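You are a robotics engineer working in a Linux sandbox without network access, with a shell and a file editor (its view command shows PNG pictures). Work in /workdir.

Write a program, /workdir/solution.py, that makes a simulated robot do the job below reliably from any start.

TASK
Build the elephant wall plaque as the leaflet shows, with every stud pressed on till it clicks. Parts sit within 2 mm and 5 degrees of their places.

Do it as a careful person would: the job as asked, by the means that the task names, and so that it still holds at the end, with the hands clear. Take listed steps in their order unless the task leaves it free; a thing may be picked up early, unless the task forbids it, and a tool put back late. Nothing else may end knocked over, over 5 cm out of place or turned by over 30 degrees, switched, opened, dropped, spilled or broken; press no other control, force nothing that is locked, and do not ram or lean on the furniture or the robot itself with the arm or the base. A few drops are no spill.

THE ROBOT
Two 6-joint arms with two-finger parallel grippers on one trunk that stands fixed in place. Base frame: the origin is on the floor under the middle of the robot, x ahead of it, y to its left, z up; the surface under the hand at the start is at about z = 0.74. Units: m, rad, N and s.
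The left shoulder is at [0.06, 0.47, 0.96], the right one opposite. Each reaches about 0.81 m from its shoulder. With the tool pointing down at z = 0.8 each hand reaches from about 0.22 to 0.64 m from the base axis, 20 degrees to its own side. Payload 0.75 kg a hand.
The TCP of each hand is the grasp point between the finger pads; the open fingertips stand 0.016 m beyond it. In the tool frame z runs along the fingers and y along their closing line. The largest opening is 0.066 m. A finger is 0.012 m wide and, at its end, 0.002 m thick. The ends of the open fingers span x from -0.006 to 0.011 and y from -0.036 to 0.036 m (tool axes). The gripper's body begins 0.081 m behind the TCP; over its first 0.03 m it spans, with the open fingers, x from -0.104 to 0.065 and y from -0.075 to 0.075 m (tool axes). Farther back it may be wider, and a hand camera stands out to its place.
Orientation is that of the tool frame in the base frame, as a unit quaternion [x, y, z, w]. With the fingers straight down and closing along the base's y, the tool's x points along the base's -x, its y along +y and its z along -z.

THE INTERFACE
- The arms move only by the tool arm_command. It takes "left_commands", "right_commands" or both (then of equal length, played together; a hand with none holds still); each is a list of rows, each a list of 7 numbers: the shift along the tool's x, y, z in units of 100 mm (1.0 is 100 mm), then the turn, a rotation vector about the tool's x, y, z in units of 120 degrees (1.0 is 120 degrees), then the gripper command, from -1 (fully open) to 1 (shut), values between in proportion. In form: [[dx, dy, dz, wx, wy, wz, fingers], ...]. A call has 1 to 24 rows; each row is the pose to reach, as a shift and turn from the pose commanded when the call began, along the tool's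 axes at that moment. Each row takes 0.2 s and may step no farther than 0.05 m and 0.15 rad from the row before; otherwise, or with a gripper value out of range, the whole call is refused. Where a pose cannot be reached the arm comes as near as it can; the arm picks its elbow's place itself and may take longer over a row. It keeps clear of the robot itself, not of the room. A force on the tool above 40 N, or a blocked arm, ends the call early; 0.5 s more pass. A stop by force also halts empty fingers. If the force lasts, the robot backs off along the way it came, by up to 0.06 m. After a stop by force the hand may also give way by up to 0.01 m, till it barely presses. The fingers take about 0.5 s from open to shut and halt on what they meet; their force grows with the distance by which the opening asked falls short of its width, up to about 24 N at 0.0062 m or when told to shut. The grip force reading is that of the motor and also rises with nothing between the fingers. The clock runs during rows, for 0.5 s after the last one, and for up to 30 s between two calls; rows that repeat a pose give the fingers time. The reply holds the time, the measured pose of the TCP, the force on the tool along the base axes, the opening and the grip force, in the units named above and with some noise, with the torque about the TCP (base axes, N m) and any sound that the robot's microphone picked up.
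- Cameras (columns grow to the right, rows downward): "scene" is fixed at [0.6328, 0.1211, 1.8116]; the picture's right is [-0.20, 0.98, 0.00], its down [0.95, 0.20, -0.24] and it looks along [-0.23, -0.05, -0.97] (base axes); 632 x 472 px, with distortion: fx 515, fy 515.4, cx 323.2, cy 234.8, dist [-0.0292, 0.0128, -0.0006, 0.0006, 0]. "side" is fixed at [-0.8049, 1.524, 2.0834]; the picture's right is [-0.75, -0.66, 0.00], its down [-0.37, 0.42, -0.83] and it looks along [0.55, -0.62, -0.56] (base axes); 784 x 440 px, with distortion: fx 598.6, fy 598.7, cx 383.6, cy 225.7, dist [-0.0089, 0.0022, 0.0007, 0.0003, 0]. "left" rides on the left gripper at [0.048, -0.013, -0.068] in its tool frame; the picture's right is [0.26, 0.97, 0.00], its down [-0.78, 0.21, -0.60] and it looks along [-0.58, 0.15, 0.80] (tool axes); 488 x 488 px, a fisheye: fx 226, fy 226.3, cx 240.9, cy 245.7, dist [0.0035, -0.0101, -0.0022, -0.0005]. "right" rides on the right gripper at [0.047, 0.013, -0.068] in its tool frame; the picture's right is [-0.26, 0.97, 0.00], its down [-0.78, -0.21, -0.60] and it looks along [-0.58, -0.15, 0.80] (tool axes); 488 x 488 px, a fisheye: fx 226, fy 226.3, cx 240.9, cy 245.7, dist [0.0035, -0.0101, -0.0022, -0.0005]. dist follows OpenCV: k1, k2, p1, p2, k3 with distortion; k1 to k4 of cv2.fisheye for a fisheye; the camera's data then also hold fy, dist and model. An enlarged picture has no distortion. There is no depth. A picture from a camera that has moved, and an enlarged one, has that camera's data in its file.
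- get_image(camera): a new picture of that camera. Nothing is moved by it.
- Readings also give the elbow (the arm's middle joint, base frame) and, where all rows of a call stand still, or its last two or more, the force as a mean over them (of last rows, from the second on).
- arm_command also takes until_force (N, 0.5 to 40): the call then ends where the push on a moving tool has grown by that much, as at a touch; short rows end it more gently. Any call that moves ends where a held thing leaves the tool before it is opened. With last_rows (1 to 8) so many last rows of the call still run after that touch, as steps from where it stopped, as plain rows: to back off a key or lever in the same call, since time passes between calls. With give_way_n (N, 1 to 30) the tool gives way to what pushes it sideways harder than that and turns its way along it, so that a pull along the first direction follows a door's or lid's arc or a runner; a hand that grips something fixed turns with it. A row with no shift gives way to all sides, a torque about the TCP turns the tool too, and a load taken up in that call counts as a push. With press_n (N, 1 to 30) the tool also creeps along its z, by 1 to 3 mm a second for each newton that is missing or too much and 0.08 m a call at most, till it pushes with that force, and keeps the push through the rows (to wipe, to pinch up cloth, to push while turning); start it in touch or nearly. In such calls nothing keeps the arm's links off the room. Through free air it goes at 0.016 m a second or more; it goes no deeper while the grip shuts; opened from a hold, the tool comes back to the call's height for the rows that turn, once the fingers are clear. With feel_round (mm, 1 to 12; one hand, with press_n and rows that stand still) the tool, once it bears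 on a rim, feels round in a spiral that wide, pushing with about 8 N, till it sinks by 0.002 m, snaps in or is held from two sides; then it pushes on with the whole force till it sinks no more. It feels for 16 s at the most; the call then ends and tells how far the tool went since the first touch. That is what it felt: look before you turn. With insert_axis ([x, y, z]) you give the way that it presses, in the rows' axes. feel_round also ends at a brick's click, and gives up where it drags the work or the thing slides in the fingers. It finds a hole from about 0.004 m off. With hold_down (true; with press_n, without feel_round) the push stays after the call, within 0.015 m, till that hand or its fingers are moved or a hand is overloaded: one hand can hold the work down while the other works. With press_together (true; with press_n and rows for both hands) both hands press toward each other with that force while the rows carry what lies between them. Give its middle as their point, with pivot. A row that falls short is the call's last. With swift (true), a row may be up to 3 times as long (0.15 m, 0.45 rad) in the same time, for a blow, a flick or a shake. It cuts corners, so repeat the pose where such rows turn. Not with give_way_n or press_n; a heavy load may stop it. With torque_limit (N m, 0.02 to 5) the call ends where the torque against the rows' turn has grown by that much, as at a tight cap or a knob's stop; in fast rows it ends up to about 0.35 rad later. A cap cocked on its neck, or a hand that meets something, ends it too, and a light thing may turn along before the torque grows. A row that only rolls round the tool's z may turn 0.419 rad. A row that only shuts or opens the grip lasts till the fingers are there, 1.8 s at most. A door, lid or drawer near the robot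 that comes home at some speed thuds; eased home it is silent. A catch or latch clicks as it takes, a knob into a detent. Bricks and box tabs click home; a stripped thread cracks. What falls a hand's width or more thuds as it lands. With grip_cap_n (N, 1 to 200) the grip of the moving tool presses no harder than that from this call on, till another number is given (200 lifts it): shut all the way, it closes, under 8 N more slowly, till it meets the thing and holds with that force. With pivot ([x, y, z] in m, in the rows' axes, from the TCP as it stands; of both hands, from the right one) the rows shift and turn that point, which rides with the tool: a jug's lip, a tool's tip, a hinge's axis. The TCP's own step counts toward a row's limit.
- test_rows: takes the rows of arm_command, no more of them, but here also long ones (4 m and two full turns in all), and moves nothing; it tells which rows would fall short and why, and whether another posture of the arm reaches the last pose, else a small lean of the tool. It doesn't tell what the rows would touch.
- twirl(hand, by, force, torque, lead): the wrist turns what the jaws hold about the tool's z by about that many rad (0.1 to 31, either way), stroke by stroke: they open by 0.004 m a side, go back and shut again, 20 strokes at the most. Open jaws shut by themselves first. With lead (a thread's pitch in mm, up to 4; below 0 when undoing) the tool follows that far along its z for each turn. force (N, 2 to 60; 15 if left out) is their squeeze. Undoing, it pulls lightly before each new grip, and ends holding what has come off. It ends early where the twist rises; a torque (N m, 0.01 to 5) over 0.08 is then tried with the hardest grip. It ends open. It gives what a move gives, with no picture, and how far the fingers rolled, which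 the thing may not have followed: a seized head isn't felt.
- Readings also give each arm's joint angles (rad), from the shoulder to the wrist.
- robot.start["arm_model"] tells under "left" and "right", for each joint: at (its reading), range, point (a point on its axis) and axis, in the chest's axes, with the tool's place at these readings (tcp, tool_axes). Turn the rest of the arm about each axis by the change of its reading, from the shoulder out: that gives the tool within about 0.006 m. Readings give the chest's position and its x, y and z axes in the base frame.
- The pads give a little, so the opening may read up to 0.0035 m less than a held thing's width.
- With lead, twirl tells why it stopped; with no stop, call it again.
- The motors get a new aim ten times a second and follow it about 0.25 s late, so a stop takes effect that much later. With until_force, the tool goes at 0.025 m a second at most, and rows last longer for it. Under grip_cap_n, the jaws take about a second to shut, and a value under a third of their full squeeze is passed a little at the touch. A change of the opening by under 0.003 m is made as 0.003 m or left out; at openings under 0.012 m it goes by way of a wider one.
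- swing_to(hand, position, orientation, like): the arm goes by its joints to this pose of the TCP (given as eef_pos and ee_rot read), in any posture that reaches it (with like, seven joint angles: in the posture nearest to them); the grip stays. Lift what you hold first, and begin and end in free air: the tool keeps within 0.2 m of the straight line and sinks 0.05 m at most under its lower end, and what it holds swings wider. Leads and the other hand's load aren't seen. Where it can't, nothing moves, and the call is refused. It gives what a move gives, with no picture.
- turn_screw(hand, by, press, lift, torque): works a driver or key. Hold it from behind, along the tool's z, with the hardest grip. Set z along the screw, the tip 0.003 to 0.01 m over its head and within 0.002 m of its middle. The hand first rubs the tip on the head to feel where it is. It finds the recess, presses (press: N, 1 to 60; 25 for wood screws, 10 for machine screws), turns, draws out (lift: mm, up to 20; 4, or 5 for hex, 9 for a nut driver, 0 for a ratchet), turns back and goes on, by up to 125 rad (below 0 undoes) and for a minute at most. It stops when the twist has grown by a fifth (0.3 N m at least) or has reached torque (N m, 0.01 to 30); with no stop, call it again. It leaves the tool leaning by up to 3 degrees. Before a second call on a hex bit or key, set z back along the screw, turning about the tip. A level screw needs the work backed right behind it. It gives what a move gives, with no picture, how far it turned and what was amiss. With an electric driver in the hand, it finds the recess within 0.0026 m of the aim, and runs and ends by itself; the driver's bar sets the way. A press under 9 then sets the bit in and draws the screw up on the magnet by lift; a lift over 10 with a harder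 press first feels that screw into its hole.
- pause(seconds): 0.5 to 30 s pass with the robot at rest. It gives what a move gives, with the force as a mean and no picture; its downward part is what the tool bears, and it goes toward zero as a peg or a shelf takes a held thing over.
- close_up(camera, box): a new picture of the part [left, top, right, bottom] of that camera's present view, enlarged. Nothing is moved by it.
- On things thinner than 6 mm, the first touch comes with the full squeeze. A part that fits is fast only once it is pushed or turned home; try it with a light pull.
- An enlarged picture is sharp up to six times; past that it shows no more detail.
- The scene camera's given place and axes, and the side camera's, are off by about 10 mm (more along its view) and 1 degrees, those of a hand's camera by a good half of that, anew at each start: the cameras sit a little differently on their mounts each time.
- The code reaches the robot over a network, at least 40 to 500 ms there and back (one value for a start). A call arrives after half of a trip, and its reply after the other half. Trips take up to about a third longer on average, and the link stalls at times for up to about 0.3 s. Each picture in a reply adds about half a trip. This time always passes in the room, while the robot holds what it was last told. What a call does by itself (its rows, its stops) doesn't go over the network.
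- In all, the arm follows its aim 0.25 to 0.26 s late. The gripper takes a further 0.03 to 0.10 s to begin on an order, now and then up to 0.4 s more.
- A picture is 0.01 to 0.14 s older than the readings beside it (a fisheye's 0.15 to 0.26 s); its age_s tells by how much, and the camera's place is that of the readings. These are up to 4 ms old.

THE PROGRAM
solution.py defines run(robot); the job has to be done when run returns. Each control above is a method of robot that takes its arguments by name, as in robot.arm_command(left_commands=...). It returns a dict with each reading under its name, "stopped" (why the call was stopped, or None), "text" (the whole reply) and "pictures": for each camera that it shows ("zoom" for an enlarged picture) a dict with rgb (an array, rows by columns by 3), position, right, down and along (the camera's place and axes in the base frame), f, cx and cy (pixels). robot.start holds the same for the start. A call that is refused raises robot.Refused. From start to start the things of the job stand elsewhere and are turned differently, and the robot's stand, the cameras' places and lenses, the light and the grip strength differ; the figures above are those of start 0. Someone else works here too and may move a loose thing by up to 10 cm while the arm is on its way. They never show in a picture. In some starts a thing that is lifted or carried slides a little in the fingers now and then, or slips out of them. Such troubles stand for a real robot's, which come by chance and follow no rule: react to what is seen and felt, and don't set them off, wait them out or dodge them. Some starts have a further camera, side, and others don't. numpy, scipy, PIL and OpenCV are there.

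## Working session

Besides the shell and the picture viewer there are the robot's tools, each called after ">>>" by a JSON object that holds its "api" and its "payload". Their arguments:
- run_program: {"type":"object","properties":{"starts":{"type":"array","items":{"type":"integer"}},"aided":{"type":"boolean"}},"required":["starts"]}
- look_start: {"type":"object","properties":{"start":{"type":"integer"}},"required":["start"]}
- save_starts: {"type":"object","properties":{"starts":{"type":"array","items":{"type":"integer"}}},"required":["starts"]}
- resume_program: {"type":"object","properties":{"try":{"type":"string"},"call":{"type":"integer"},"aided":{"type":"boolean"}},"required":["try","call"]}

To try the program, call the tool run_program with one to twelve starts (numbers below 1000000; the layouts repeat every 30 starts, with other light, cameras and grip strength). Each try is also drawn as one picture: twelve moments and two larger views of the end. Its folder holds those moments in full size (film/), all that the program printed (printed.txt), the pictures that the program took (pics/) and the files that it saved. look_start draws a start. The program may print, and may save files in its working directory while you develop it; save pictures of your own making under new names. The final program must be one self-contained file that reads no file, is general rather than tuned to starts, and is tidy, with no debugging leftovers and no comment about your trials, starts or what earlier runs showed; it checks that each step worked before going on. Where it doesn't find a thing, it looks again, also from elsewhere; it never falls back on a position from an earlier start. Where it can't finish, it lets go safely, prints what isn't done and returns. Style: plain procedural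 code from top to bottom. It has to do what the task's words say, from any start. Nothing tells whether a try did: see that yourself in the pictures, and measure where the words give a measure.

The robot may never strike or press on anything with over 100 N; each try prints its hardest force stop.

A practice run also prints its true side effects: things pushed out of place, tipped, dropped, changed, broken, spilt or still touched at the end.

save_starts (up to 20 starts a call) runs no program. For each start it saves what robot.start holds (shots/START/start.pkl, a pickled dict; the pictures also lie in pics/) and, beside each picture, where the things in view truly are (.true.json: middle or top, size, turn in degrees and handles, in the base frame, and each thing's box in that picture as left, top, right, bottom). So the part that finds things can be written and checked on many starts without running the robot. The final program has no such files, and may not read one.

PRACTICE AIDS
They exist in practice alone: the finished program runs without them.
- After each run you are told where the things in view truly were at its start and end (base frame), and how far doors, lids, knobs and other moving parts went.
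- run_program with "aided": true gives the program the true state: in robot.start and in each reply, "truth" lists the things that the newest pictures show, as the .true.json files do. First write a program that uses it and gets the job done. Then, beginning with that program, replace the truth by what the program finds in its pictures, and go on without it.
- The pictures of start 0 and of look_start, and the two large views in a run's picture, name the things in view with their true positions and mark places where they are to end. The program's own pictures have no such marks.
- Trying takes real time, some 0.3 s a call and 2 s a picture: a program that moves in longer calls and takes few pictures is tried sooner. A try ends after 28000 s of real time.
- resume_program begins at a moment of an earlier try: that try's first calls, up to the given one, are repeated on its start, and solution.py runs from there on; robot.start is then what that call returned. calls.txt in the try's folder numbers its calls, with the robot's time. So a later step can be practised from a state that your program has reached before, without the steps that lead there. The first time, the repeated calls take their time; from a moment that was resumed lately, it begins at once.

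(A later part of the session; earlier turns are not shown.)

```bash
cd /workdir; cat src/s5_look.py
```

```text
# ---------------------------------------------------------------- looking

FAR_MARKS = [(4, 8), (3, 8), (2, 8), (1.4, 8)]
NEAR_MARKS = [(1.4, 8), (1, 8), (0.6, 6), (0.6, 4)]
CLOSE_MARKS = [(2, 6), (1, 6), (1, 4)]
OUTLINE = [(3, 10), (2, 6), (1.4, 4)]
RINGS = [(5, 6), (3, 6), (2, 4), (1.5, 3)]
ASKEW = np.array([6, 6, 6, 0.25, 0.25, 0.15])       # how far off a thing may be after a mishap
ALIKE = np.array([1, 1, 0, 0, 0, 30]) / 15          # scales the gap between two sightings of one thing to under 1
WELL_SEEN = 0.32                                    # a sighting of less merit is only a guess


def shoot(robot, arm):
    """A picture from a hand's camera, with the joint angles and the camera's true pose."""
    picture = robot.get_image(camera=arm["hand"])["pictures"][arm["hand"]]
    picture["q"] = arm["q"] = solve(arm["told"], read_camera(picture) @ inv(arm["mount"]), arm["q"])
    picture["pose"] = tool(arm) @ arm["camera"]
    return picture


def zoom(robot, arm, points):
    """An enlarged picture of these points from a hand's camera."""
    pixels = project(arm["lens"], carry(inv(tool(arm) @ arm["camera"]), points))
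    middle = np.clip((pixels.min(0) + pixels.max(0)) / 2, 60, 428)
    half = np.clip(np.ptp(pixels, axis=0).max() / 2 + 10, 42, min(120, middle.min(), 487 - middle.max()))
    picture = robot.close_up(camera=arm["hand"], box=np.r_[middle - half, middle + half].astype(int).tolist())
    picture = picture["pictures"]["zoom"]
    told = forward(arm["told"], arm["q"])[0] @ arm["mount"]
    picture["pose"] = tool(arm) @ arm["camera"] @ inv(told) @ read_camera(picture)
    return picture


def overhead(picture, centre, radius, step):
    """A square of level ground round centre: its points, their pixels and which of them the picture shows."""
    span = np.arange(-radius, radius + step, step)
    points = lifted(np.stack(np.meshgrid(span, span), -1)) + centre
    pixels = project(picture, carry(inv(picture["pose"]), points))
    return points, pixels, within(picture, pixels)


def summits(scores, least, count):
    """The rows and columns of the highest local maxima."""
    found = np.argwhere((scores >= cv2.dilate(scores, np.ones((13, 13)))) & (scores > least))
    return [tuple(at) for at in sorted(found, key=lambda at: -scores[tuple(at)])[:count]]


def seek_plaque(picture, height):
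    """The plaque's pose as told by a teal flower and the red border, or None."""
    points, pixels, shown = overhead(picture, (420, 0, height), 500, 2.0)
    teal, red = (sample(likeness(picture, colour), pixels) * shown for colour in (TEAL, RED))
    teal, red = cv2.blur(teal, (13, 13)), cv2.blur(red, (9, 9)) - cv2.blur(red, (21, 21))
    border, fits = lifted(np.vstack([KIT["plaque"]["dots"][0], (-118, -74)])), []
    for at in summits(teal, 0.08, 6):
        poses = [flat(*points[at], yaw) @ flat(-118, -74) for yaw in np.radians(np.arange(0, 360, 1.5))]
        spots = np.array([carry(T, border) - points[0, 0] for T in poses])[..., :2] / 2
        scores = np.clip(sample(red, spots[:, :-1]), 0, 0.05).mean(1) + 0.1 * sample(teal, spots[:, -1:])[:, 0]
        for k, _ in summits(scores[:, None], 0, 3):
            prior = (poses[k], (20, 20, 20, 0.05, 0.05, 0.1))
            fits.append(refine(KIT["plaque"], picture, poses[k], FAR_MARKS + NEAR_MARKS[1:], prior))
    best = max(fits, key=lambda fit: fit["count"], default=None)
    dbg("seek plaque", sorted(f["count"] for f in fits)[::-1][:6])  #D
    return flat(*best["T"][:3, 3], yaw_of(best["T"])) if best and best["count"] > 400 else None


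def find_plaque(robot):
    """Looks for the plaque with the hands parked, and then from several places above the table."""
    for arm in ARMS.values():
        park(robot, arm)
    height = 753 if WORK["plaque"] is None else WORK["plaque"][2, 3]
    for hand, place, yaw in (("left", (380, 180, 960), -1.4), ("right", (360, -60, 960), 1.4), ("left", (340, 60, 980), 0),
                             ("left", (400, 320, 960), -1.4), ("right", (380, -240, 960), 1.4)):
        take_turn(robot, ARMS[hand])
        move(robot, ARMS[hand], raised(tool(ARMS[hand]), max(0, 900 - tool(ARMS[hand])[2, 3])), leaning(place, yaw))
        found = seek_plaque(shoot(robot, ARMS[hand]), height)
        if found is not None:
            return found
    raise RuntimeError("the plaque isn't to be seen")


def fit_arm(arm, views, tips):
    """Fits the joints' offsets, the camera's mount and the stand's place to views of the plaque and fingertips."""
    def corrected(x):
        stand = WORK["plaque"] @ twist(x[12:]) @ inv(WORK["plaque"])
        told = arm["told"]
        return dict(told, at=told["at"] - x[:6], points=carry(stand, told["points"]), tool=stand @ told["tool"],
                    axes=told["axes"] @ stand[:3, :3].T), arm["mount"] @ twist(x[6:12])

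    def misses(x):
        chain, camera = corrected(x)
        found = [weight @ untwist(inv(forward(chain, q)[0] @ camera @ T) @ WORK["plaque"]) for q, T, weight in views]
        if tips is not None:
            found.append((carry(camera, tips) - TIP)[1:] / 0.1)
        return np.concatenate(found + [x / spread])

    spread = np.r_[[0.05] * 6, [6] * 3, [0.012] * 3, 20, 20, 12, 0.008, 0.008, 0.08]
    result = least_squares(misses, np.zeros(18), x_scale=spread, loss="soft_l1")
    arm["true"], arm["camera"] = corrected(result.x)
    arm["x"] = result.x  #D
    return np.abs(result.fun[:6 * len(views)]).reshape(-1, 6).max(1)


def view_plaque(arm, picture):
    """A view for fit_arm: the joint angles, the plaque in the camera's frame and the weight of that."""
    picture["pose"] = forward(arm["true"], picture["q"])[0] @ arm["camera"]
    fit = refine(KIT["plaque"], picture, WORK["plaque"], FAR_MARKS + NEAR_MARKS[1:])
    weight = inv(np.linalg.cholesky(4 * fit["cov"] + np.diag(np.repeat([0.3, 0.001], 3) ** 2)))
    return fit["count"], (picture["q"], inv(picture["pose"]) @ fit["T"], weight)


def view_tips(arm, pictures):
    """Where the point between the open fingertips lies in the camera's frame."""
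    sites = np.array([[x, side * (arm["width"] / 2 + 0.14), 0] for side in (1, -1) for x in np.linspace(-2, 5, 12)])
    model = {"colour": BLACK, "rims": sites[None], "outward": -np.sign(sites) * [0, 1, 0]}
    T, found = pose(DOWN @ np.diag([-1, -1, 1]), TIP), []
    for picture in pictures:
        fit = refine(model, dict(picture, pose=arm["camera"]), T, OUTLINE, (T, (0.01, 3, 3, 1e-4, 1e-4, 1e-4)), match_outline)
        if fit["share"] > 0.8:
            found.append(carry(inv(arm["camera"]), fit["T"][:3, 3]))
    return np.median(found, axis=0) if len(found) > 2 else None


def calibrate(robot, arm):
    """Looks at the plaque from a round of poses and learns where the hand truly is."""
    take_turn(robot, arm)
    for attempt in range(3):
        middle, side = WORK["plaque"][:3, 3], np.sign(arm["told"]["points"][1, 1])
        bearing = np.arctan2(*(middle - arm["told"]["points"][1])[1::-1])
        pictures, views = [], []
        for out, across, height, roll, lean in ((-70, 0, 190, 0, 0), (-20, 70, 120, -70, 0), (0, 30, 110, -155, -20),
                                                (-90, 20, 130, -20, 10), (-20, -30, 100, 10, 20), (-20, -70, 110, 70, 0),
                                                (20, -10, 120, 150, -25), (0, 0, 95, 30, -10)):
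            place = middle + carry(flat(yaw=bearing), (out, side * across, height))
            goal = drawn_in(arm["true"], leaning(place, bearing + side * np.radians(roll), np.radians(lean)), 570)
            travel(robot, arm, flat(x=min(0, middle[0] + 10 - goal[0, 3])) @ goal)
            pictures.append(shoot(robot, arm))
            count, view = view_plaque(arm, pictures[-1])
            if count > 250:
                views.append(view)
                fit_arm(arm, views, None)
        seen = [view_plaque(arm, picture) for picture in pictures]
        WORK["plaque"] = WORK["plaque"] @ flat(yaw=np.pi)
        turned = [view_plaque(arm, picture) for picture in pictures]
        dbg("flip", sum(count for count, _ in seen), sum(count for count, _ in turned))  #D
        if sum(count for count, _ in turned) > sum(count for count, _ in seen):
            seen = turned
        else:
            WORK["plaque"] = WORK["plaque"] @ flat(yaw=np.pi)
        views = [view for count, view in seen if count > 250]
        if len(views) > 3:
            views = [view for view, miss in zip(views, fit_arm(arm, views, None)) if miss < 3]
        if len(views) >= 6 - attempt:
            fit_arm(arm, views, view_tips(arm, pictures))
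            dbg("calibrate", arm["hand"], len(views), np.degrees(arm["x"][:6]).round(1), arm["x"][6:9].round(1), arm["x"][12:15].round(1))  #D
            return
        WORK["plaque"] = find_plaque(robot)
        take_turn(robot, arm)
    raise RuntimeError(f"the {arm['hand']} hand's camera can't make out the plaque")


def watch_plaque(picture, spread=4.0):
    """Measures the plaque anew, within about spread of where it was.  Says whether enough of it is seen."""
    old = WORK["plaque"]
    prior = (old, np.array([1, 1, 0.4, 0.001, 0.001, 0.008]) * spread)
    fit = most(refine(KIT["plaque"], picture, old, stages, prior) for stages in (NEAR_MARKS[2:], FAR_MARKS + NEAR_MARKS[1:]))
    dbg("plaque", fit["count"], "%.2f" % fit["share"], deg(inv(old) @ fit["T"]), "sd", np.sqrt(np.diag(fit["cov"]))[:3])  #D
    picture["fit"] = ("plaque", fit)  #D
    if fit["count"] > 120:
        WORK["plaque"] = fit["T"]
    return fit["count"] > 120


def stencil(model, yaw, step):
    """Weights that sum a thing's own ground and take off a band round it, and its inlay if it has one."""
    half = int(norm(model["edge"], axis=1).max() / step) + 7
    inside = np.zeros((2 * half + 1, 2 * half + 1), np.uint8)
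    corners = carry(flat(yaw=yaw), lifted(model["edge"]))[:, :2] / step + half
    cv2.fillPoly(inside, [np.round(16 * corners).astype(np.int32)], 1, shift=4)
    band = cv2.dilate(inside, np.ones((3, 3)), iterations=5) - cv2.dilate(inside, np.ones((3, 3)), iterations=2)
    if not model.get("inlay"):
        return inside / inside.sum() - band / band.sum()
    disc = cv2.circle(np.zeros_like(inside), (half, half), int(model["inlay"] / step), 1, -1)
    return (inside - disc) / (inside - disc).sum() - 0.6 * band / band.sum() - 0.4 * disc / disc.sum()


def rested(picture, kind, point):
    """Slides a point along the line of sight to where a thing's top would be if it lay on the plaque or a part."""
    eye = picture["pose"][:3, 3]
    for ground in fitted()[::-1] + [{"kind": "plaque", "T": WORK["plaque"]}]:
        top = eye + (point - eye) * (ground["T"][2, 3] + KIT[kind]["thick"] - eye[2]) / (point[2] - eye[2])
        if "marks" in KIT[ground["kind"]] and covers(ground, top):
            return top
    return point


def hints(picture, kind, centre, radius):
    """Places within radius of centre that look like this kind of thing: a score and the likeliest poses."""
    model = KIT[kind]
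    points, pixels, shown = overhead(picture, (*centre[:2], WORK["plaque"][2, 3] + 1), radius + 50, 1.5)
    like = sample(likeness(picture, model["colour"]), pixels) * shown
    yaws = np.radians(np.arange(0, 360, 10)) if "marks" in model else [0]
    scores = np.array([cv2.filter2D(like, -1, stencil(model, yaw, 1.5)) for yaw in yaws])
    ground = cv2.medianBlur((255 * like.clip(0, 0.45)).astype(np.uint8), 71) / 255
    best = scores.max(0) / (1 - ground) * (norm(points[..., :2] - centre[:2], axis=-1) < radius)
    return [(best[at], [flat(*rested(picture, kind, points[at]), yaws[k]) for k in np.argsort(-scores[:, at[0], at[1]])[:4]])
            for at in summits(best, 0.25 if "marks" in model else 0.12, 8 if "marks" in model else 14)]


def by_leaflet(T):
    """Whether a pose lies behind the plaque, where the leaflet's drawings might pass for things."""
    x, y = T[:2, 3] - WORK["plaque"][:2, 3]
    return x > 150 and abs(y) < 200


def seek(picture, kinds, centre, radius):
    """The things of these kinds that a picture shows lying flat within radius of centre.  Shadows pass for black."""
    found = []
    for kind in kinds:
        for score, poses in hints(picture, kind, centre, radius):
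            fit = most(refine(KIT[kind], picture, T, OUTLINE, (T, (8, 8, 4, 0.005, 0.005, 0.2)), match_outline) for T in poses)
            share = fit["count"] / len(KIT[kind]["outward"])
            misses = sum(other["kind"] == kind and norm(gap(other["T"], fit["T"]) * ALIKE) < 1 for other in WORK["missed"])
            merit = share * np.sqrt(score) / 2 ** misses * (0.55 if KIT[kind]["colour"] == BLACK else 1)
            if share > 0.65 and abs(fit["T"][2, 3] - poses[0][2, 3]) < 16 and (merit > 0.65 or not by_leaflet(fit["T"])):
                found.append({"kind": kind, "T": fit["T"], "merit": merit})
    return found


def rim_near(picture, thing):
    """Points round a thing where the grey edge of a large patch borders on the table's wood: a tray's rim."""
    points, pixels, shown = overhead(picture, thing["T"][:3, 3], norm(KIT[thing["kind"]]["edge"], axis=1).max() + 40, 1.5)
    rgb = sample(blurred(picture, 0.5), pixels)
    light = shown * rgb.max(-1) / np.percentile(rgb.max(-1), 70)
    woody = sample(likeness(picture, WOOD), pixels) > 0.5
    wood, rest = (cv2.morphologyEx((mask & (light > 0.35)).astype(np.uint8), cv2.MORPH_OPEN, np.ones((8, 8)))
                  for mask in (woody, cv2.blur(1.0 * woody, (5, 5)) < 0.55))
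    for other in WORK["loose"]:
        for mask in (wood, rest):
            cv2.fillPoly(mask, [((outline_of(other) - points[0, 0])[:, :2] / 1.5).astype(np.int32)], 0)
    grey = (np.ptp(rgb, axis=-1) < 0.2 * rgb.max(-1)) & (light > 0.55)
    return points[grey & (rest & cv2.dilate(wood, np.ones((7, 7))) > 0)][::2]


def outline_of(thing):
    return carry(thing["T"], lifted(KIT[thing["kind"]]["edge"]))


def covers(thing, point, margin=0):
    return cv2.pointPolygonTest(outline_of(thing)[:, :2].astype(np.float32), tuple(map(float, point[:2])), True) > -margin


def fitted():
    return [{"kind": kind, "T": WORK["plaque"] @ place, "merit": 9} for kind, place in WORK["fitted"]]


def bears(thing, top):
    """Whether this is a fitted part on which something with its top at that point could lie."""
    return thing["merit"] == 9 and "marks" in KIT[thing["kind"]] and top[2] > thing["T"][2, 3] + 6


def distinct(things):
    """Of things that would overlap, keeps the likeliest.  A part counts for more than a stud."""
    kept = fitted()
    for thing in sorted(things, key=lambda thing: -thing["merit"] * (1.5 if "marks" in KIT[thing["kind"]] else 1)):
        inner = 0.7 * outline_of(thing)[::4] + 0.3 * thing["T"][:3, 3]
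        others = [other for other in kept if not bears(other, thing["T"][:3, 3])]
        if not any(np.mean([covers(other, point) for point in inner]) > 0.3 for other in others):
            kept.append(thing)
    return kept[len(WORK["fitted"]):]


def search(robot, arm, kinds, centre, radius):
    """Adds what the hand sees of these kinds to the loose things.  Studs are too small to tell unless enlarged."""
    picture = shoot(robot, arm)
    studs = [kind for kind in kinds if "radius" in KIT[kind]]
    WORK["loose"] = distinct(WORK["loose"] + seek(picture, [kind for kind in kinds if kind not in studs], centre, radius))
    specks = sorted((hint for kind in studs for hint in hints(picture, kind, centre, radius)), key=lambda hint: -hint[0])
    specks = [poses[0][:3, 3] for score, poses in specks]
    specks.sort(key=lambda p: p[2] > WORK["plaque"][2, 3] + 15)
    for _ in range(6):
        seen = [thing for thing in WORK["loose"] + fitted() if thing["merit"] > WELL_SEEN]
        specks = [p for p in specks if not any(covers(thing, p, 6) and not bears(thing, p) for thing in seen)]
        if not specks or not any(lacking(kind) for kind in studs):
            break
        near = np.array([p for p in specks if norm(p - specks[0]) < 100])
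        middle = near[0] + np.clip((near.min(0) + near.max(0)) / 2 - near[0], -40, 40)
        closer = zoom(robot, arm, middle + lifted(circle((0, 0), 70)))
        WORK["loose"] = distinct(WORK["loose"] + seek(closer, studs, middle, 80))
        specks = [p for p in specks if norm((p - middle)[:2]) > 60]


def known(kind):
    """How many loose things of this kind have been seen well."""
    return sum(thing["kind"] == kind and thing["merit"] > WELL_SEEN for thing in WORK["loose"])


def lacking(kind):
    return known(kind) < [step[0] for step in STEPS[len(WORK["fitted"]):]].count(kind)


def survey(robot, arm, strips, x=420):
    """Looks over strips of the table on an arm's side of the plaque for the things that aren't known."""
    side = np.sign(arm["told"]["points"][1, 1])
    for strip in strips:
        kinds = [kind for kind in KIT if lacking(kind)]
        if kinds:
            take_turn(robot, arm)
            place = (x, WORK["plaque"][1, 3] + side * strip, WORK["plaque"][2, 3] + 190)
            travel(robot, arm, drawn_in(arm["true"], leaning(place, -side * 1.5)))
            search(robot, arm, kinds, tool(arm)[:3, 3], 380)
            dbg("survey", arm["hand"], strip, " ".join("%s%.2f" % (t["kind"][:3], t["merit"]) for t in WORK["loose"]))  #D


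def fit_closely(model, zooms, T, spread, rough):
    """Fits a thing's marks or rings.  A poor fit is tried from other starts, and at last with the thing askew."""
    matcher, stages = (match, CLOSE_MARKS) if "marks" in model else (match_rings, RINGS)
    turns = np.array([1, 1, 1, 1, 1, 1 if "marks" in model else 1e-3])
    starts = [(rough, stages)]
    if "marks" in model:
        starts += [(T, stages[1:]), (T, [(4, 8), (3, 6)] + stages)]
    fit = most(refine(model, zooms, *start, (T, turns * spread), matcher) for start in starts)
    for spot in np.vstack([circle((0, 0), radius, 6 * radius) for radius in ([2] if "marks" in model else [1, 2, 3, 4])]):
        if fit["share"] < 0.78:
            fit = most([fit, refine(model, zooms, T @ flat(*spot), stages, (T, turns * spread), matcher)])
    askew, prior, foot = fit, (T, turns * ASKEW), flat(z=-model["thick"])
    for scatter in np.random.default_rng(0).normal(size=(16 if "marks" in model else 100, 6)):
        if askew["share"] < 0.7 or (askew is not fit and askew["share"] < 0.8):
            start = T @ foot @ twist(scatter * prior[1] * np.repeat([0.3, 1], 3)) @ inv(foot)
            if "marks" in model:
                start = refine(model, zooms, start, [(8, 10), (5, 8), (3, 6)], prior, match_outline)["T"]
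            askew = most([askew, refine(model, zooms, start, [(8, 12), (6, 8), (3, 8)][:2 + ("marks" in model)] + stages, prior, matcher)])
    return askew if askew["count"] > 1.25 * fit["count"] and askew["share"] > 0.62 else fit


def measure(robot, arm, picture, kind, T, spread):
    """Fits a thing near the pose T in a picture and then in enlargements.  Returns its pose, or None."""
    model = KIT[kind]
    prior = (T, np.r_[spread[:5], 1e-4] if "radius" in model else spread)
    fit = refine(model, picture, T, OUTLINE, prior, match_outline)
    rims = carry(fit["T"] if fit["share"] > 0.4 else T, model["rims"].reshape(-1, 3))
    pixels = project(picture, carry(inv(picture["pose"]), rims))
    aside = norm(pixels - 243, axis=1)
    rims, pixels = (points[aside < max(165, aside.min() + 50)] for points in (rims, pixels))
    along = pixels[:, np.ptp(pixels, axis=0).argmax()]
    halves = along > (along.min() + along.max()) / 2
    zooms = [zoom(robot, arm, points) for points in ([rims[halves], rims[~halves]] if np.ptp(along) > 200 else [rims])]
    fit = most(refine(model, zooms, start, [(6, 8), (3, 6), (2, 4)], prior, match_outline) for start in (T, fit["T"]))
    dbg("measure", kind, "outline", fit["count"], "%.2f" % fit["share"], deg(inv(T) @ fit["T"]))  #D
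    zooms[-1]["asked"] = (kind, T, spread, fit["T"], len(zooms))  #D
    fit = fit_closely(model, zooms, T, np.array(spread), fit["T"])
    DBG[-1] += " lines %d %.2f %s" % (fit["count"], fit["share"], deg(inv(T) @ fit["T"]))  #D
    for z in zooms: z["fit"] = (kind, dict(fit, good=fit.get("good", []) if len(zooms) == 1 else []))  #D
    sure = fit["share"] > (0.35 if "marks" in model else 0.55) and fit["count"] > 0.25 * len(model["sites"])
    return fit["T"] if sure else None
```

```bash
cd /workdir; cat src/s6_plan.py src/s9_run.py; cat dev/mk.sh dev/full.py dev/x_.py
```

```text
# ---------------------------------------------------------------- choosing a hand and a grip

LEANS = np.radians([-25, -17, -9, 0, 9, 17, 24, 30])
BULK = lifted(box(-104, -45, 65, 45), -81)      # the corners of the gripper's body, in the tool frame
HULL = np.array([(x, side * y, z) for x, y, z in ((-3, 42, 8), (-90, 8, -113), (28, 28, -91)) for side in (1, -1)])
STAND = np.array([200, 880])                    # the robot keeps the hull ahead of this x or above this z


def pinches(model):
    """Pairs of opposite sides to close on: the middle, the closing line's angle, the width and how unsure the hold is."""
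    if "radius" in model:
        return [(np.zeros(2), angle, 2 * model["radius"], 0) for angle in np.radians(np.arange(0, 360, 15))]
    (edge, outward), found = walk(model["edge"], 1.0), {}
    outward = np.roll(outward, 1, 0) + outward + np.roll(outward, -1, 0)
    outward /= norm(outward, axis=1)[:, None]
    spans = edge[None] - edge[:, None]
    widths = norm(spans, axis=-1) + 1e-9
    square = np.minimum((spans * outward[None]).sum(-1), -(spans * outward[:, None]).sum(-1)) / widths
    for i, j in np.argwhere((square > 0.975) & (widths > 12) & (widths < 60)):
        middle, angle, half = (edge[i] + edge[j]) / 2, np.arctan2(*spans[i, j][::-1]), widths[i, j] / 2
        along, across = carry(inv(flat(*middle, 0, angle)), lifted(edge))[:, :2].T
        if np.abs(along[(np.abs(across) < 8) & (np.abs(along) < half + 10)]).max() < half + 1:
            touching = [((np.abs(along - side) < 0.7) & (np.abs(across) < 5)).sum() for side in (half, -half)]
            unsure = sum(3 / min(count, 8) for count in touching) - 0.75 + 60 * (1 - square[i, j])
            key = (round(angle / 0.3), *np.round(middle / 8))
            if key not in found or unsure < found[key][3]:
                found[key] = (middle, angle, 2 * half, unsure)
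    return list(found.values())


def grasps(kind):
    """The tool's poses in a thing's frame, with their widths and costs.

    The fingertips stay above its foot, and near its holes, where a rubbing pin can't tip it."""
    model = KIT[kind]
    if "grasps" not in model:
        found = []
        for middle, angle, width, unsure in pinches(model):
            lever = (middle - model.get("hold", model["holes"].mean(0))) @ [np.sin(angle), -np.cos(angle)]
            for lean in LEANS:
                T = leaning((0, 0, 0), angle - np.pi / 2, lean)
                tip = np.r_[middle + 2.5 * T[:2, 2], 2.3 + 6.5 * abs(np.sin(lean)) - model["thick"]]
                cost = (lean / (0.27 if lean > 0 else 0.5)) ** 2 + (lever / 14) ** 2 + unsure + max(0, width - 54) / 4
                found.append((pose(T[:3, :3], tip - T[:3, :3] @ TIP), width, cost))
        model["grasps"] = [np.array(column) for column in zip(*found)]
    return model["grasps"]


def obstacles(but):
    """Points on the upper edges of all that stands on the table, except one thing."""
    pins = [lifted(circle((x, y), 3, 6), z) for x, y, height in PINS.values() for z in np.arange(height, 0, -7)]
    plaque = carry(WORK["plaque"], np.vstack(pins + [lifted(walk(KIT["plaque"]["line"], 5)[0])]))
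    return np.vstack([plaque] + [outline_of(thing)[::2] for thing in WORK["loose"] + fitted() if thing is not but])


def elbow_room(poses, widths, points):
    """For each pose of the tool, how far a finger could move outward before the hand touched one of the points."""
    points, back = points[norm(points - poses[:, :3, 3].mean(0), axis=1) < 190], inv(poses).astype(np.float32)
    x, y, z = np.moveaxis(back[:, :3, :3] @ points.T.astype(np.float32) + back[:, :3, 3:], 1, 0)
    up, half = float(TIP[2]) - z, widths[:, None].astype(np.float32) / 2
    beside = (up > -0.8) & (x > -8.5 - 0.15 * up) & (x < 11 + 0.32 * up) & (np.abs(y) > half - 1)
    room = np.where(beside, np.abs(y) - half - 1.5 - 0.4 * up, 30)
    struck = ((z < -74) & (x > -110) & (x < 70) & (np.abs(y) < 80)) | ((z < -52) & (x > 15) & (x < 80) & (np.abs(y) < 50))
    return np.where(struck, -1, room).min(1, initial=30)


def reach_costs(arm, poses, weight, margin=1):
    """How hard each pose is for an arm: far out, near a joint's limit or the robot's stand, or past the work."""
    out = poses[:, :3, :3] @ WRIST + poses[:, :3, 3] - arm["true"]["points"][1]
    length = np.maximum(norm(out, axis=1), norm(out + [0, 0, 55 * margin], axis=1))
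    forearm, _, bend = wrist_bends(arm["true"], poses)
    x, y, _ = np.einsum("nji,nj->in", poses[:, :3, :3], forearm)
    roll = np.abs(np.arctan2(y, -x))
    shoulder = upper_arm(out) + arm["true"]["at"][1] - arm["told"]["at"][1]
    hull, bulk = (np.einsum("nij,mj->nmi", poses[:, :3, :3], points) + poses[:, None, :3, 3] for points in (HULL, BULK))
    q = posture(arm["true"], drawn_in(arm["true"], leaning(poses[:, :3, 3].mean(0))))
    told = carry(forward(arm["told"], q)[0] @ inv(forward(arm["true"], q)[0]), hull)
    clear = (np.minimum(hull, told)[..., ::2] - STAND).max(2).min(1)
    far = np.maximum(carry(WORK["plaque"], lifted(KIT["plaque"]["line"]))[:, 0].max() - 25, poses[:, 0, 3] + 10)
    past = (bulk[..., 0] - 0.3 * (bulk[..., 2] - WORK["plaque"][2, 3])).max(1) - far
    cost = (weight * (np.maximum(length - 490, 0) / 46) ** 2 + (np.maximum(past, 0) / 15) ** 2
            + (np.maximum(28 - clear, 0) / 6) ** 2 + np.maximum(roll - 2.5, 0) * 3)
    within_reach = ((length < STRETCH + 5 * (1 - margin)) & (roll < 2.98 - 0.18 * margin) & (bend > BEND + 0.1 * margin)
                    & (shoulder < arm["told"]["range"][1, 1] - 0.02 * margin) & (clear > -8))
    return np.where(within_reach, cost, np.inf)


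def grasp_costs(arm, kind, T, points, weight):
    """The cost of each grasp of a thing that lies at T."""
    poses, widths, _ = grasps(kind)
    costs = reach_costs(arm, T @ poses, weight)
    near = np.isfinite(costs)
    if near.any():
        room = elbow_room(T @ poses[near], widths[near], points)
        costs[near] += np.where(room > 2.5, (np.maximum(10 - room, 0) / 3) ** 2, np.inf)
    return costs


def resting_places(kind, points):
    """Poses on the plaque, or on its first layer of parts, where a thing can be laid down for another grip."""
    model, places = KIT[kind], []
    heights = np.full((400, 400), -9, np.float32)
    for shape, place in [(KIT["plaque"]["line"], flat())] + [(KIT[other]["edge"], at) for other, at in WORK["fitted"]]:
        cv2.fillPoly(heights, [np.round(carry(place, lifted(shape))[:, :2]).astype(np.int32) + 200], place[2, 3])
    for x, y, z in sorted(carry(inv(WORK["plaque"]), points).tolist(), key=lambda point: point[2]):
        if z > heights[tuple(np.clip([round(y) + 200, round(x) + 200], 0, 399))] + 2:
            cv2.circle(heights, (round(x) + 200, round(y) + 200), 1, z, -1)
    middle = model["edge"].mean(0)
    ground = lifted(np.vstack([(model["edge"][::2] - middle) * share + middle for share in (1, 0.7, 0.35)]))
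    for level in (0, THICK):
        free = cv2.distanceTransform((heights < level + 1).astype(np.uint8), cv2.DIST_L2, 3)
        firm = cv2.erode((heights > level - 1).astype(np.uint8), np.ones((5, 5)))
        for x in np.linspace(-132, 132, 19):
            for y in np.linspace(-88, 88, 13):
                for yaw in np.radians(np.arange(0, 360, 30) if "marks" in model else [0]):
                    place = flat(x, y, level + model["thick"], yaw)
                    spots = tuple(np.clip(carry(place, ground)[:, 1::-1].T + 200, 0, 399).astype(int))
                    borne = firm[spots] > 0
                    if (borne.mean() > (0.5 if "marks" in model else 0.97) and free[spots].min() > 7
                            and norm(ground[borne, :2].mean(0) - middle) < 4):
                        places.append(place)
    return places


def turns_of(kind, place):
    """The poses that are as good as this one: a stud may be turned any way."""
    return [place @ flat(yaw=yaw) for yaw in np.radians([0] if "marks" in KIT[kind] else np.arange(0, 360, 15))]


def cheapest_end(arm, kind, place, points, weight):
    """For each grasp, the least cost of holding a thing at a place on the plaque."""
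    costs = grasp_costs(arm, kind, WORK["plaque"] @ place, points, weight)
    if "radius" in KIT[kind]:
        costs = np.tile(costs.reshape(-1, len(LEANS)).min(0), len(costs) // len(LEANS))
    return costs


def plan(thing, place):
    """The best first leg of a thing's way: cost, arm, grasp, and the place on the plaque where that leg ends."""
    kind, points = thing["kind"], obstacles(thing)
    own = grasps(kind)[2]
    take = {hand: own + grasp_costs(arm, kind, thing["T"], points, 0.3) + thing.get("rim", 0) + SHUNNED.get((kind, hand), 0)
            for hand, arm in ARMS.items()}
    give = {hand: cheapest_end(arm, kind, place, points, 1) for hand, arm in ARMS.items()}
    options = [(take[hand] + give[hand], hand, place) for hand in ARMS]
    if min(costs.min() for costs, _, _ in options) > 5:
        rests = resting_places(kind, points)
        rests.sort(key=lambda rest: max(norm((WORK["plaque"] @ rest)[:3, 3] - arm["true"]["points"][1]) for arm in ARMS.values()))
        for rest in rests[:60] + rests[60::len(rests) // 40 + 1]:
            there = {hand: cheapest_end(arm, kind, rest, points, 0.3) for hand, arm in ARMS.items()}
            second = min((own + there[hand] + give[hand]).min() for hand in ARMS)
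            options += [(take[hand] + there[hand] + second + 3, hand, rest) for hand in ARMS]
    costs, hand, end = min(options, key=lambda option: option[0].min())
    return costs.min(), ARMS[hand], costs.argmin(), end


# ---------------------------------------------------------------- the job

def get_ready(robot):
    """Finds the plaque, learns the arms' errors on it and finds the things in the trays."""
    WORK["plaque"] = find_plaque(robot)
    for arm in ARMS.values():
        calibrate(robot, arm)
        survey(robot, arm, (200, 340, 480))


def build(robot):
    """Works through the leaflet.  Stops at a step that fails in all its tries."""
    for kind, layers, pins in STEPS[len(WORK["fitted"]):]:
        snapshot()  #D
        troubled = False
        for _ in range(14):
            try:
                if troubled:
                    clear_up(robot)
                    troubled = False
                if advance(robot, kind, place_of(kind, layers, pins), pins):
                    break
            except (RuntimeError, robot.Refused) as trouble:
                print(f"Trying again: {trouble}.")
                dbg("TROUBLE", trouble)  #D
                troubled = True
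        else:
            return


def run(robot):
    set_up(robot)
    try:
        get_ready(robot)
        build(robot)
    except (RuntimeError, robot.Refused) as trouble:
        print(f"Giving up: {trouble}.")
    try:
        clear_up(robot)
        for arm in ARMS.values():
            park(robot, arm)
    except (RuntimeError, robot.Refused) as trouble:
        print(f"The hands couldn't be drawn back: {trouble}.")
    missing = [kind for kind, _, _ in STEPS[len(WORK["fitted"]):]]
    print("Not fitted: " + ", ".join(missing) + "." if missing else "The plaque is built.")
#!/bin/sh
# mk.sh exp.py : experiment on top of src (without s9)
cd /workdir; cat src/s[0-9]*.py dev/dbg.py dev/$1 > solution.py; python -m py_compile solution.py
job = run
def run(robot):
    robot = Spy(robot)
    try:
        job(robot)
    except BaseException as e:
        import traceback; print(traceback.format_exc()[-400:])
    finally:
        dump(robot)
KIT["body"]["hold"] = np.array([-68, 5])
def run(robot):
    robot = Spy(robot)
    try:
        set_up(robot); del STEPS[1:]
        WORK["plaque"] = find_plaque(robot)
        arm = ARMS["left"]; calibrate(robot, arm); survey(robot, arm, (340, 480)); slide_plaque(robot)
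        kind, layers, pins = STEPS[0]; place = place_of(kind, layers, pins)
        thing = choose(robot, kind); cost, arm, index, end = plan(thing, place)
        dbg("PLAN", kind, arm["hand"], "%.1f" % cost, np.degrees(LEANS[index % len(LEANS)]), "final" if end is place else deg(end), "at", grasps(kind)[0][index][:2, 3].round())
        pick_up(robot, arm, thing, index)
        for k in range(4):
            put_on(robot, arm, place, pins)
            ease(robot, arm); goal = line_up(robot, arm, place, 1.5)
            dbg("CHECK", *hole_heights(kind, tool(arm) @ arm["load"], place))
            if k < 3:
                for _ in range(9): nudge(robot, arm, np.array([0, 0, 6.]))
                move(robot, arm, flat(-20, 40 * (k - 1), 20) @ tool(arm))
    except BaseException as e:
        import traceback; dbg("TROUBLE", e); print(traceback.format_exc()[-200:])
    finally:
        dump(robot)
```

```bash
cd /workdir; cat src/s7_work.py
```

```text
# ---------------------------------------------------------------- finding things again

def look_at(robot, point, arms, shun=None):
    """Brings one of these arms' cameras over a point, turned away from the pose shun.  Returns that arm."""
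    poses, costs = [], []
    for yaw in np.radians(np.arange(0, 360, 30)):
        for lean in (-0.35, 0, 0.35):
            for slant in (0.25, 0.55):
                turn, ray = leaning((0, 0, 0), yaw, lean)[:3, :3], np.array([-np.sin(slant), 0, np.cos(slant)])
                poses.append(pose(turn, point - turn @ ([48, 0, -68] + 220 * ray)))
                costs.append(20 * (1 + (turn @ ray)[2]) + 2 * slant + (0 if shun is None else 4 * turn[:, 1] @ shun[:3, 1]))
    poses = np.array(poses)
    costs = np.array([costs + reach_costs(arm, poses, 0.3) for arm in arms])
    which, best = np.unravel_index(costs.argmin(), costs.shape)
    take_turn(robot, arms[which])
    travel(robot, arms[which], drawn_in(arms[which]["true"], poses[best]))
    return arms[which]


def forget(*things):
    WORK["loose"] = [other for other in WORK["loose"] if not any(other is thing for thing in things)]


def look_round(robot, point):
    """Looks anew at the things round a point, and from a second side if any are missing."""
    forget(*[thing for thing in WORK["loose"] if norm(thing["T"][:2, 3] - point[:2]) < 60])
    point, shun = np.r_[point[:2], WORK["plaque"][2, 3]], None
    for _ in range(2):
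        if any(lacking(kind) for kind in KIT):
            arm = look_at(robot, point, list(ARMS.values()), shun)
            grip(robot, arm, 66)
            search(robot, arm, [kind for kind in KIT if lacking(kind)], point, 190)
            shun = tool(arm)
    dbg("look round", point, " ".join("%s%.2f" % (t["kind"][:3], t["merit"]) for t in WORK["loose"]))  #D


def refind_plaque(robot, arm):
    """Measures the plaque from high above, wherever it has got to."""
    shun = None
    if arm["thing"] is None:
        grip(robot, arm, 66)
    for _ in range(3):
        look_at(robot, WORK["plaque"][:3, 3], [arm], shun)
        picture, shun = shoot(robot, arm), tool(arm)
        found = seek_plaque(picture, WORK["plaque"][2, 3])
        if found is not None:
            yaw = yaw_of(inv(WORK["plaque"]) @ found)
            WORK["plaque"] = WORK["plaque"] @ flat(*(inv(WORK["plaque"]) @ found)[:2, 3], 0, np.arctan(np.tan(yaw)))
        if watch_plaque(picture):
            return
    raise RuntimeError("the plaque isn't to be seen")


def choose(robot, kind):
    """The loose thing of this kind to take next.  If none is known, the table is searched."""
    for x, strips in ((420, (200, 340, 480)), (560, (120, 270, 420)), (300, (0, 170, 340)), (480, (0, 270, 560))):
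        for arm in ARMS.values():
            if not known(kind):
                grip(robot, arm, 66)
                survey(robot, arm, strips, x)
    things = [thing for thing in WORK["loose"] if thing["kind"] == kind]
    if not things:
        WORK["loose"] = []
        raise RuntimeError(f"no {kind} is to be seen")
    return max(things, key=lambda thing: thing["merit"] + on_plaque(thing))


def on_plaque(thing):
    return (np.abs(carry(inv(WORK["plaque"]), thing["T"][:3, 3])[:2]) < KIT["plaque"]["line"].max(0)).all()


# ---------------------------------------------------------------- handling

LYING = (6, 6, 2, 0.01, 0.01, 0.15)         # how far a thing may be from where it was seen before
HELD = (4, 4, 2, 0.08, 0.08, 0.12)          # how far it may have shifted in the fingers
PLACED = (1.5, 1.5, 6, 0.06, 0.06, 0.04)    # how far it may be from its seat on the pins


def room_for(T, width, thing):
    """How much wider than a thing the fingers may open with the tool at T."""
    return 2 * np.clip(elbow_room(T[None], np.array([width]), obstacles(thing))[0] - 1.5, 2, 9)


def mind_rim(picture, thing, index):
    """Makes the grasps dearer where a tray's rim is in the fingers' way.  Returns the room that one of them has."""
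    poses, widths, _ = grasps(thing["kind"])
    room = elbow_room(thing["T"] @ poses, widths, rim_near(picture, thing))
    if room[index] < 4 and "rim" not in thing:
        thing["rim"] = np.maximum(7 - room, 0) ** 2 / 4
        raise RuntimeError(f"a tray's rim is in the way beside the {thing['kind']}")
    return room[index]


def find_again(robot, arm, picture, thing):
    """Measures a loose thing from close by."""
    seen = measure(robot, arm, picture, thing["kind"], thing["T"], LYING)
    if seen is None:
        forget(thing)
        WORK["missed"].append(thing)
        WORK["doubt"] = thing["T"][:3, 3]
        raise RuntimeError(f"the {thing['kind']} isn't where it was")
    thing["T"] = seen


def pick_up(robot, arm, thing, index):
    """Takes a loose thing by one of its grasps and lifts it."""
    kind, (poses, widths, _) = thing["kind"], grasps(thing["kind"])
    grasp, width = poses[index], widths[index]
    alike = norm(poses[:, :2, 3] - grasp[:2, 3], axis=1) / 8 + 3 * (1 - np.abs(poses[:, :2, 1] @ grasp[:2, 1])) < 1
    SHUNNED[kind, arm["hand"]] = SHUNNED.get((kind, arm["hand"]), 0) + 2 * alike
    take_turn(robot, arm)
    arm["opening"] = min(66, width + room_for(thing["T"] @ grasp, width, thing))
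    travel(robot, arm, raised(thing["T"] @ grasp, 38))
    for height in (16, 0):
        picture = shoot(robot, arm)
        find_again(robot, arm, picture, thing)
        if height:
            if not on_plaque(thing):
                arm["opening"] = min(arm["opening"], width + 2 * max(4, mind_rim(picture, thing, index) - 1.5))
            move(robot, arm, raised(thing["T"] @ grasp, height))
    WORK["doubt"] = thing["T"][:3, 3]
    left = sink(robot, arm, thing["T"] @ grasp, TIP, [9], 1.5)
    if left > 3:
        raise RuntimeError(f"the fingers don't get down beside the {kind}")
    grip(robot, arm, 0)
    dbg("picked", kind, "left %.1f" % left, "width %.1f/%.1f" % (arm["width"], width))  #D
    if not -4.5 < arm["width"] - width < 3:
        grip(robot, arm, width + 10)
        raise RuntimeError(f"the fingers have missed the {kind}")
    arm["load"], arm["thing"] = inv(tool(arm)) @ thing["T"], thing
    WORK["doubt"] = None
    thing.pop("rim", None)
    move(robot, arm, raised(tool(arm), 30))
    watch_load(robot, arm, shoot(robot, arm))


def pull_out(robot, thing):
    """Pulls a part away from the robot's stand with a fingertip in its middle hole, and a little back for room."""
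    holes, corner = KIT[thing["kind"]]["holes"], TIP + [-4, 0, 0]
    hole, hook = lifted(holes[norm(holes, axis=1).argmin()]), leaning((-1, 0, 0), 0, LEANS[0]) @ flat(*-corner)
    arm = ARMS["left" if thing["T"][1, 3] > 0 else "right"]
    take_turn(robot, arm)
    arm["opening"] = 66
    travel(robot, arm, raised(flat(*carry(thing["T"], hole)) @ hook, 35))
    find_again(robot, arm, shoot(robot, arm), thing)
    goal, arm["opening"] = flat(*carry(thing["T"], hole)) @ hook, 0
    WORK["doubt"] = thing["T"][:3, 3]
    move(robot, arm, raised(goal, 12))
    sink(robot, arm, raised(goal, -2.5), corner, [3.5], 1, 6.5)
    drag(robot, arm, (np.clip(282 - thing["T"][0, 3], 30, 60), 0))
    drag(robot, arm, (-12, 0))
    ease(robot, arm)
    move(robot, arm, raised(tool(arm), 45))
    forget(*[other for other in WORK["loose"] if norm(other["T"][:2, 3] - thing["T"][:2, 3]) < 150])
    WORK["doubt"] = None
    look_round(robot, thing["T"][:3, 3] + [80, 0, 0])


def watch_load(robot, arm, picture):
    """Measures how the held thing sits in the fingers."""
    kind = arm["thing"]["kind"]
    seen = measure(robot, arm, picture, kind, tool(arm) @ arm["load"], HELD) if arm["width"] > 6 else None
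    if seen is None:
        raise RuntimeError(f"the {kind} has slipped")
    arm["load"] = inv(tool(arm)) @ seen


def easiest(arm, places):
    """Of several places on the plaque for the held thing, the easiest one for the hand."""
    poses = WORK["plaque"] @ np.array(places) @ inv(arm["load"])
    costs = reach_costs(arm, poses, 1)
    near = np.argsort(costs)[:60]
    room = np.array([elbow_room(poses[[k]], np.array([arm["width"]]), obstacles(arm["thing"]))[0] for k in near])
    roll = np.array([posture(arm["true"], poses[k])[5] for k in near])
    costs = costs[near] + (np.maximum(10 - room, 0) / 3) ** 2 + 0.1 * roll ** 2
    return places[near[costs.argmin()]], costs.min()


def line_up(robot, arm, place, spread):
    """Looks at the plaque and at the held thing.  Returns the tool's pose that puts the thing at its place."""
    picture = shoot(robot, arm)
    if not watch_plaque(picture, spread) and spread > 2:
        here = tool(arm)
        refind_plaque(robot, arm)
        travel(robot, arm, here)
        picture = shoot(robot, arm)
    watch_load(robot, arm, picture)
    return WORK["plaque"] @ place @ inv(arm["load"])


def let_go(robot, arm, height=32):
    """Opens the fingers a little and lifts them clear."""
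    thing = arm["thing"]
    ease(robot, arm)
    thing["T"] = tool(arm) @ arm["load"]
    grip(robot, arm, arm["width"] + 1 + min(9, room_for(tool(arm), arm["width"] + 1, thing)))
    arm["load"] = arm["thing"] = None
    move(robot, arm, raised(tool(arm), height))


def lay_down(robot, arm, places):
    """Lays the held thing on the plaque, to be taken up anew, or else back where it was taken."""
    thing = arm["thing"]
    places = [place for place in places if all(norm(place[:2, 3] - spot) > 25 for spot in WORK["tried"])]
    place, cost = easiest(arm, places) if places else (None, np.inf)
    if not np.isfinite(cost):
        place = inv(WORK["plaque"]) @ thing["T"]
    WORK["tried"].append(place[:2, 3])
    travel(robot, arm, raised(WORK["plaque"] @ place @ inv(arm["load"]), 45))
    picture = shoot(robot, arm)
    watch_plaque(picture, 2)
    seen = measure(robot, arm, picture, thing["kind"], tool(arm) @ arm["load"], HELD)
    if seen is not None:
        arm["load"] = inv(tool(arm)) @ seen
    goal = WORK["plaque"] @ place @ inv(arm["load"])
    move(robot, arm, raised(goal, 14))
    if sink(robot, arm, goal, arm["load"][:3, 3], [1], 2.5) > 5 and len(WORK["tried"]) < 4:
        raise RuntimeError(f"the {thing['kind']} can't be laid down there")
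    WORK["tried"].clear()
    let_go(robot, arm)
    thing["T"] = flat(*thing["T"][:2, 3], (WORK["plaque"] @ place)[2, 3], yaw_of(thing["T"]))


def hole_heights(kind, T, place):
    """How far each hole of a thing at T is above its seat, and how far off its pin."""
    holes = lifted(KIT[kind]["holes"], -KIT[kind]["thick"])
    misses = carry(inv(WORK["plaque"]) @ T, holes) - carry(place, holes)
    return misses[:, 2], norm(misses[:, :2], axis=1)


def put_on(robot, arm, place, pins):
    """Lowers the held thing over its pins, as far as it slides."""
    kind = arm["thing"]["kind"]
    model, foot = KIT[kind], place[2, 3] - KIT[kind]["thick"]
    enough, seat, skid = (1.5, 0, np.inf) if "marks" in model else (2, 1.2, 1.4)
    gates = np.array([PINS[pin][2] - foot for pin in pins])
    lead = lifted(np.average(model["holes"], 0, gates ** 4), -model["thick"])
    travel(robot, arm, raised(WORK["plaque"] @ place @ inv(arm["load"]), max(gates.max() + 14, 55 - foot)))
    goal, height = line_up(robot, arm, place, 4), gates.max() + 7
    for offset in ((0, 0), (0, 0), (0, 0), (0.7, 0), (-0.4, 0.6), (-0.4, -0.6)):
        if not np.isfinite(reach_costs(arm, goal[None], 1, 0)[0]):
            raise RuntimeError(f"the {kind} sits too badly in the fingers")
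        for _ in range(3):
            rising = tool(arm)[2, 3] < goal[2, 3] + height + 4
            move(robot, arm, *[raised(goal, height + 6)] * int(rising), raised(goal, height))
            goal = line_up(robot, arm, place, 1)
            turn = gap(tool(arm), goal)[3:]
            dbg("lined up", deg(inv(WORK["plaque"] @ place) @ tool(arm) @ arm["load"]))  #D
            if norm(turn[:2]) < 0.025 + 0.02 * ("radius" in model) and abs(turn[2]) * np.ptp(model["holes"], axis=0).max() < 0.8:
                break
        descent = flat(*offset, seat) @ goal, carry(arm["load"], lead), list(gates - seat), 0.6, 8, skid
        left = sink(robot, arm, *descent)
        if np.abs(left + seat - gates + 0.9).min() < 1.3:
            wriggle(robot, arm, descent[1])
            left = sink(robot, arm, *descent)
        if left < enough and hole_heights(kind, tool(arm) @ arm["load"], place)[1].max() < skid + 0.6:
            return
        ease(robot, arm)
        goal = line_up(robot, arm, place, 1.5)
        heights, misses = hole_heights(kind, tool(arm) @ arm["load"], place)
        dbg("STUCK", heights, deg(inv(WORK["plaque"] @ place) @ tool(arm) @ arm["load"]))  #D
        if (heights.max() < enough + 1 or (heights < gates - 3).all()) and misses.max() < skid:
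            return
        height = gates.max() + 6 if "radius" in model else min(heights.max(), gates.max()) + 6
    raise RuntimeError(f"the {kind} doesn't go on its pins")


def push_on(robot, arm, thing, near, force, depth):
    """Pushes a thing down with a corner of the shut fingertips, as near to a point of its top as there is room."""
    model = KIT[thing["kind"]]
    if "marks" in model:
        spots = np.mgrid[-90:90:4, -40:40:4].reshape(2, -1).T
        spots = spots[[cv2.pointPolygonTest(model["edge"].astype(np.float32), spot.tolist(), True) > 4.5 for spot in spots]]
    else:
        spots = near[None] / max(1, norm(near) / (model["radius"] - 3))
    spots = carry(thing["T"], lifted(spots[np.argsort(norm(spots - near, axis=1))[:30]]))
    poses, corners, costs = [], [], []
    for yaw in np.radians(np.arange(0, 360, 20)):
        for lean in LEANS[LEANS != 0]:
            turn, corner = leaning((0, 0, 0), yaw, lean)[:3, :3], TIP + [6.5 if lean > 0 else -4, 0, 0]
            poses += [pose(turn, spot - turn @ corner) for spot in spots]
            corners += [corner] * len(spots)
            costs += list(0.2 * np.arange(len(spots)) + (lean / 0.3) ** 2 - turn[:, 1] @ tool(arm)[:3, 1])
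    poses = np.array(poses)
    costs = costs + reach_costs(arm, poses, 0.6) + 3 * np.maximum(3 - elbow_room(poses, np.zeros(len(poses)), obstacles(thing)), 0)
    goal, corner = poses[costs.argmin()], corners[costs.argmin()]
    dbg("push on %.1f lean %.0f" % (costs.min(), np.degrees(np.arcsin(goal[2, 0]))))  #D
    arm["opening"] = 0
    move(robot, arm, raised(goal, 36), raised(goal, 10))
    sink(robot, arm, raised(goal, -1.5), corner, [2.5], 1, 4.5)
    press(robot, arm, corner, force, depth)
    move(robot, arm, raised(tool(arm), 35), rest=0)
    grip(robot, arm, 50)


def make_sure(robot, arm, thing, place, pins, clicks):
    """Looks whether a thing is on its pins, and pushes a part down to its seat and a stud till it clicks."""
    kind = thing["kind"]
    is_stud = "radius" in KIT[kind]
    gates = np.array([PINS[pin][2] for pin in pins]) - place[2, 3] + KIT[kind]["thick"]
    for attempt in range(5):
        if is_stud and WORK["clicks"] > clicks:
            return
        picture = shoot(robot, arm)
        watch_plaque(picture, 2)
        seen = measure(robot, arm, picture, kind, WORK["plaque"] @ place, PLACED)
        seen = measure(robot, arm, picture, kind, thing["T"], PLACED) if seen is None else seen
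        if seen is None:
            break
        thing["T"] = seen
        heights, misses = hole_heights(kind, seen, place)
        dbg("CHECK", kind, heights, misses)  #D
        if misses.max() > 2 + 0.1 * heights.max() or (heights > gates - 1).any():
            break
        if (attempt > 0 and heights.max() < 0.65) if is_stud else heights.max() < 1.3:
            return
        near = np.average(KIT[kind]["holes"], 0, np.maximum(heights, 0.1) ** 2)
        if is_stud:
            near = carry(inv(seen) @ WORK["plaque"], place[:3, 3] + [0, 0, heights[0]])[:2]
        push_on(robot, arm, thing, near, 29 if is_stud else 14, heights.max() + 5)
    if is_stud and WORK["clicks"] > clicks:
        return
    WORK["doubt"] = thing["T"][:3, 3] if seen is None else None
    raise RuntimeError(f"the {kind} doesn't sit at its place")


def advance(robot, kind, place, pins):
    """Takes a thing one leg of its way.  Says whether it now sits at its place."""
    slide_plaque(robot)
    thing = choose(robot, kind)
    cost, arm, index, end = plan(thing, place)
    dbg("PLAN", kind, arm["hand"], "%.1f" % cost, np.degrees(LEANS[index % len(LEANS)]), "final" if end is place else deg(end), "at", grasps(kind)[0][index][:2, 3].round(), "%.0f" % np.degrees(yaw_of(grasps(kind)[0][index])))  #D
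    if cost > 8 and thing["T"][0, 3] < 265 and "marks" in KIT[kind] and not on_plaque(thing):
        pull_out(robot, thing)
        return False
    if not np.isfinite(cost):
        WORK["doubt"] = thing["T"][:3, 3]
        raise RuntimeError(f"no hand can bring the {kind} to its place")
    pick_up(robot, arm, thing, index)
    SHUNNED.clear()
    if end is not place:
        lay_down(robot, arm, turns_of(kind, end))
        return False
    place, clicks = easiest(arm, turns_of(kind, place))[0], WORK["clicks"]
    put_on(robot, arm, place, pins)
    let_go(robot, arm)
    make_sure(robot, arm, thing, place, pins, clicks)
    forget(thing)
    WORK["fitted"].append((kind, place))
    return True


def clear_up(robot):
    """After a trouble: empties the hands, lifts them, and looks again where things may have changed."""
    for arm in ARMS.values():
        ease(robot, arm)
        if flipped(arm):
            park(robot, arm)
        if arm["thing"] is not None and arm["width"] > 6:
            lay_down(robot, arm, resting_places(arm["thing"]["kind"], obstacles(arm["thing"])))
        elif arm["thing"] is not None:
            WORK["doubt"] = (tool(arm) @ arm["load"])[:3, 3]
            forget(arm["thing"])
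            arm["load"] = arm["thing"] = None
        low = WORK["plaque"][2, 3] + 62 - carry(tool(arm), TIP)[2]
        if low > 5:
            move(robot, arm, raised(tool(arm), low))
    point, WORK["doubt"] = WORK["doubt"], None
    if point is not None:
        look_round(robot, point)


def slide_plaque(robot):
    """If the plaque is hard to reach, slides it by a pin that is still free: no more than 38 mm in all."""
    here, slid = WORK["plaque"][:2, 3], sum(WORK["slides"])
    wanted = slid + 38 * np.sign(np.clip(here, (345, -20), (455, 200)) - here)
    shift = wanted / max(1, norm(wanted) / 38) - slid
    if norm(shift) < 15 or len(WORK["slides"]) > 3 or "cloth" in dict(WORK["fitted"]):
        return
    WORK["slides"].append(np.zeros(2))
    pin, (poses, widths, own) = flat(*PINS["front back"]), grasps("pin")
    costs = np.array([own + sum(reach_costs(arm, end @ WORK["plaque"] @ pin @ poses, 0.5) for end in (flat(), flat(*shift)))
                      for arm in ARMS.values()])
    which, index = np.unravel_index(costs.argmin(), costs.shape)
    arm, grasp = list(ARMS.values())[which], pin @ poses[index]
    take_turn(robot, arm)
    arm["opening"] = 24
    travel(robot, arm, raised(WORK["plaque"] @ grasp, 45))
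    if watch_plaque(shoot(robot, arm)):
        move(robot, arm, raised(WORK["plaque"] @ grasp, 22))
        if sink(robot, arm, WORK["plaque"] @ grasp, TIP, [15], 1.5) < 4:
            grip(robot, arm, 0)
            start = tool(arm)
            drag(robot, arm, shift)
            ease(robot, arm)
            WORK["slides"][-1] = shift
            WORK["plaque"] = flat(*gap(start, tool(arm))[:2]) @ WORK["plaque"]
            grip(robot, arm, 24)
        move(robot, arm, raised(tool(arm), 45))
    refind_plaque(robot, arm)
```

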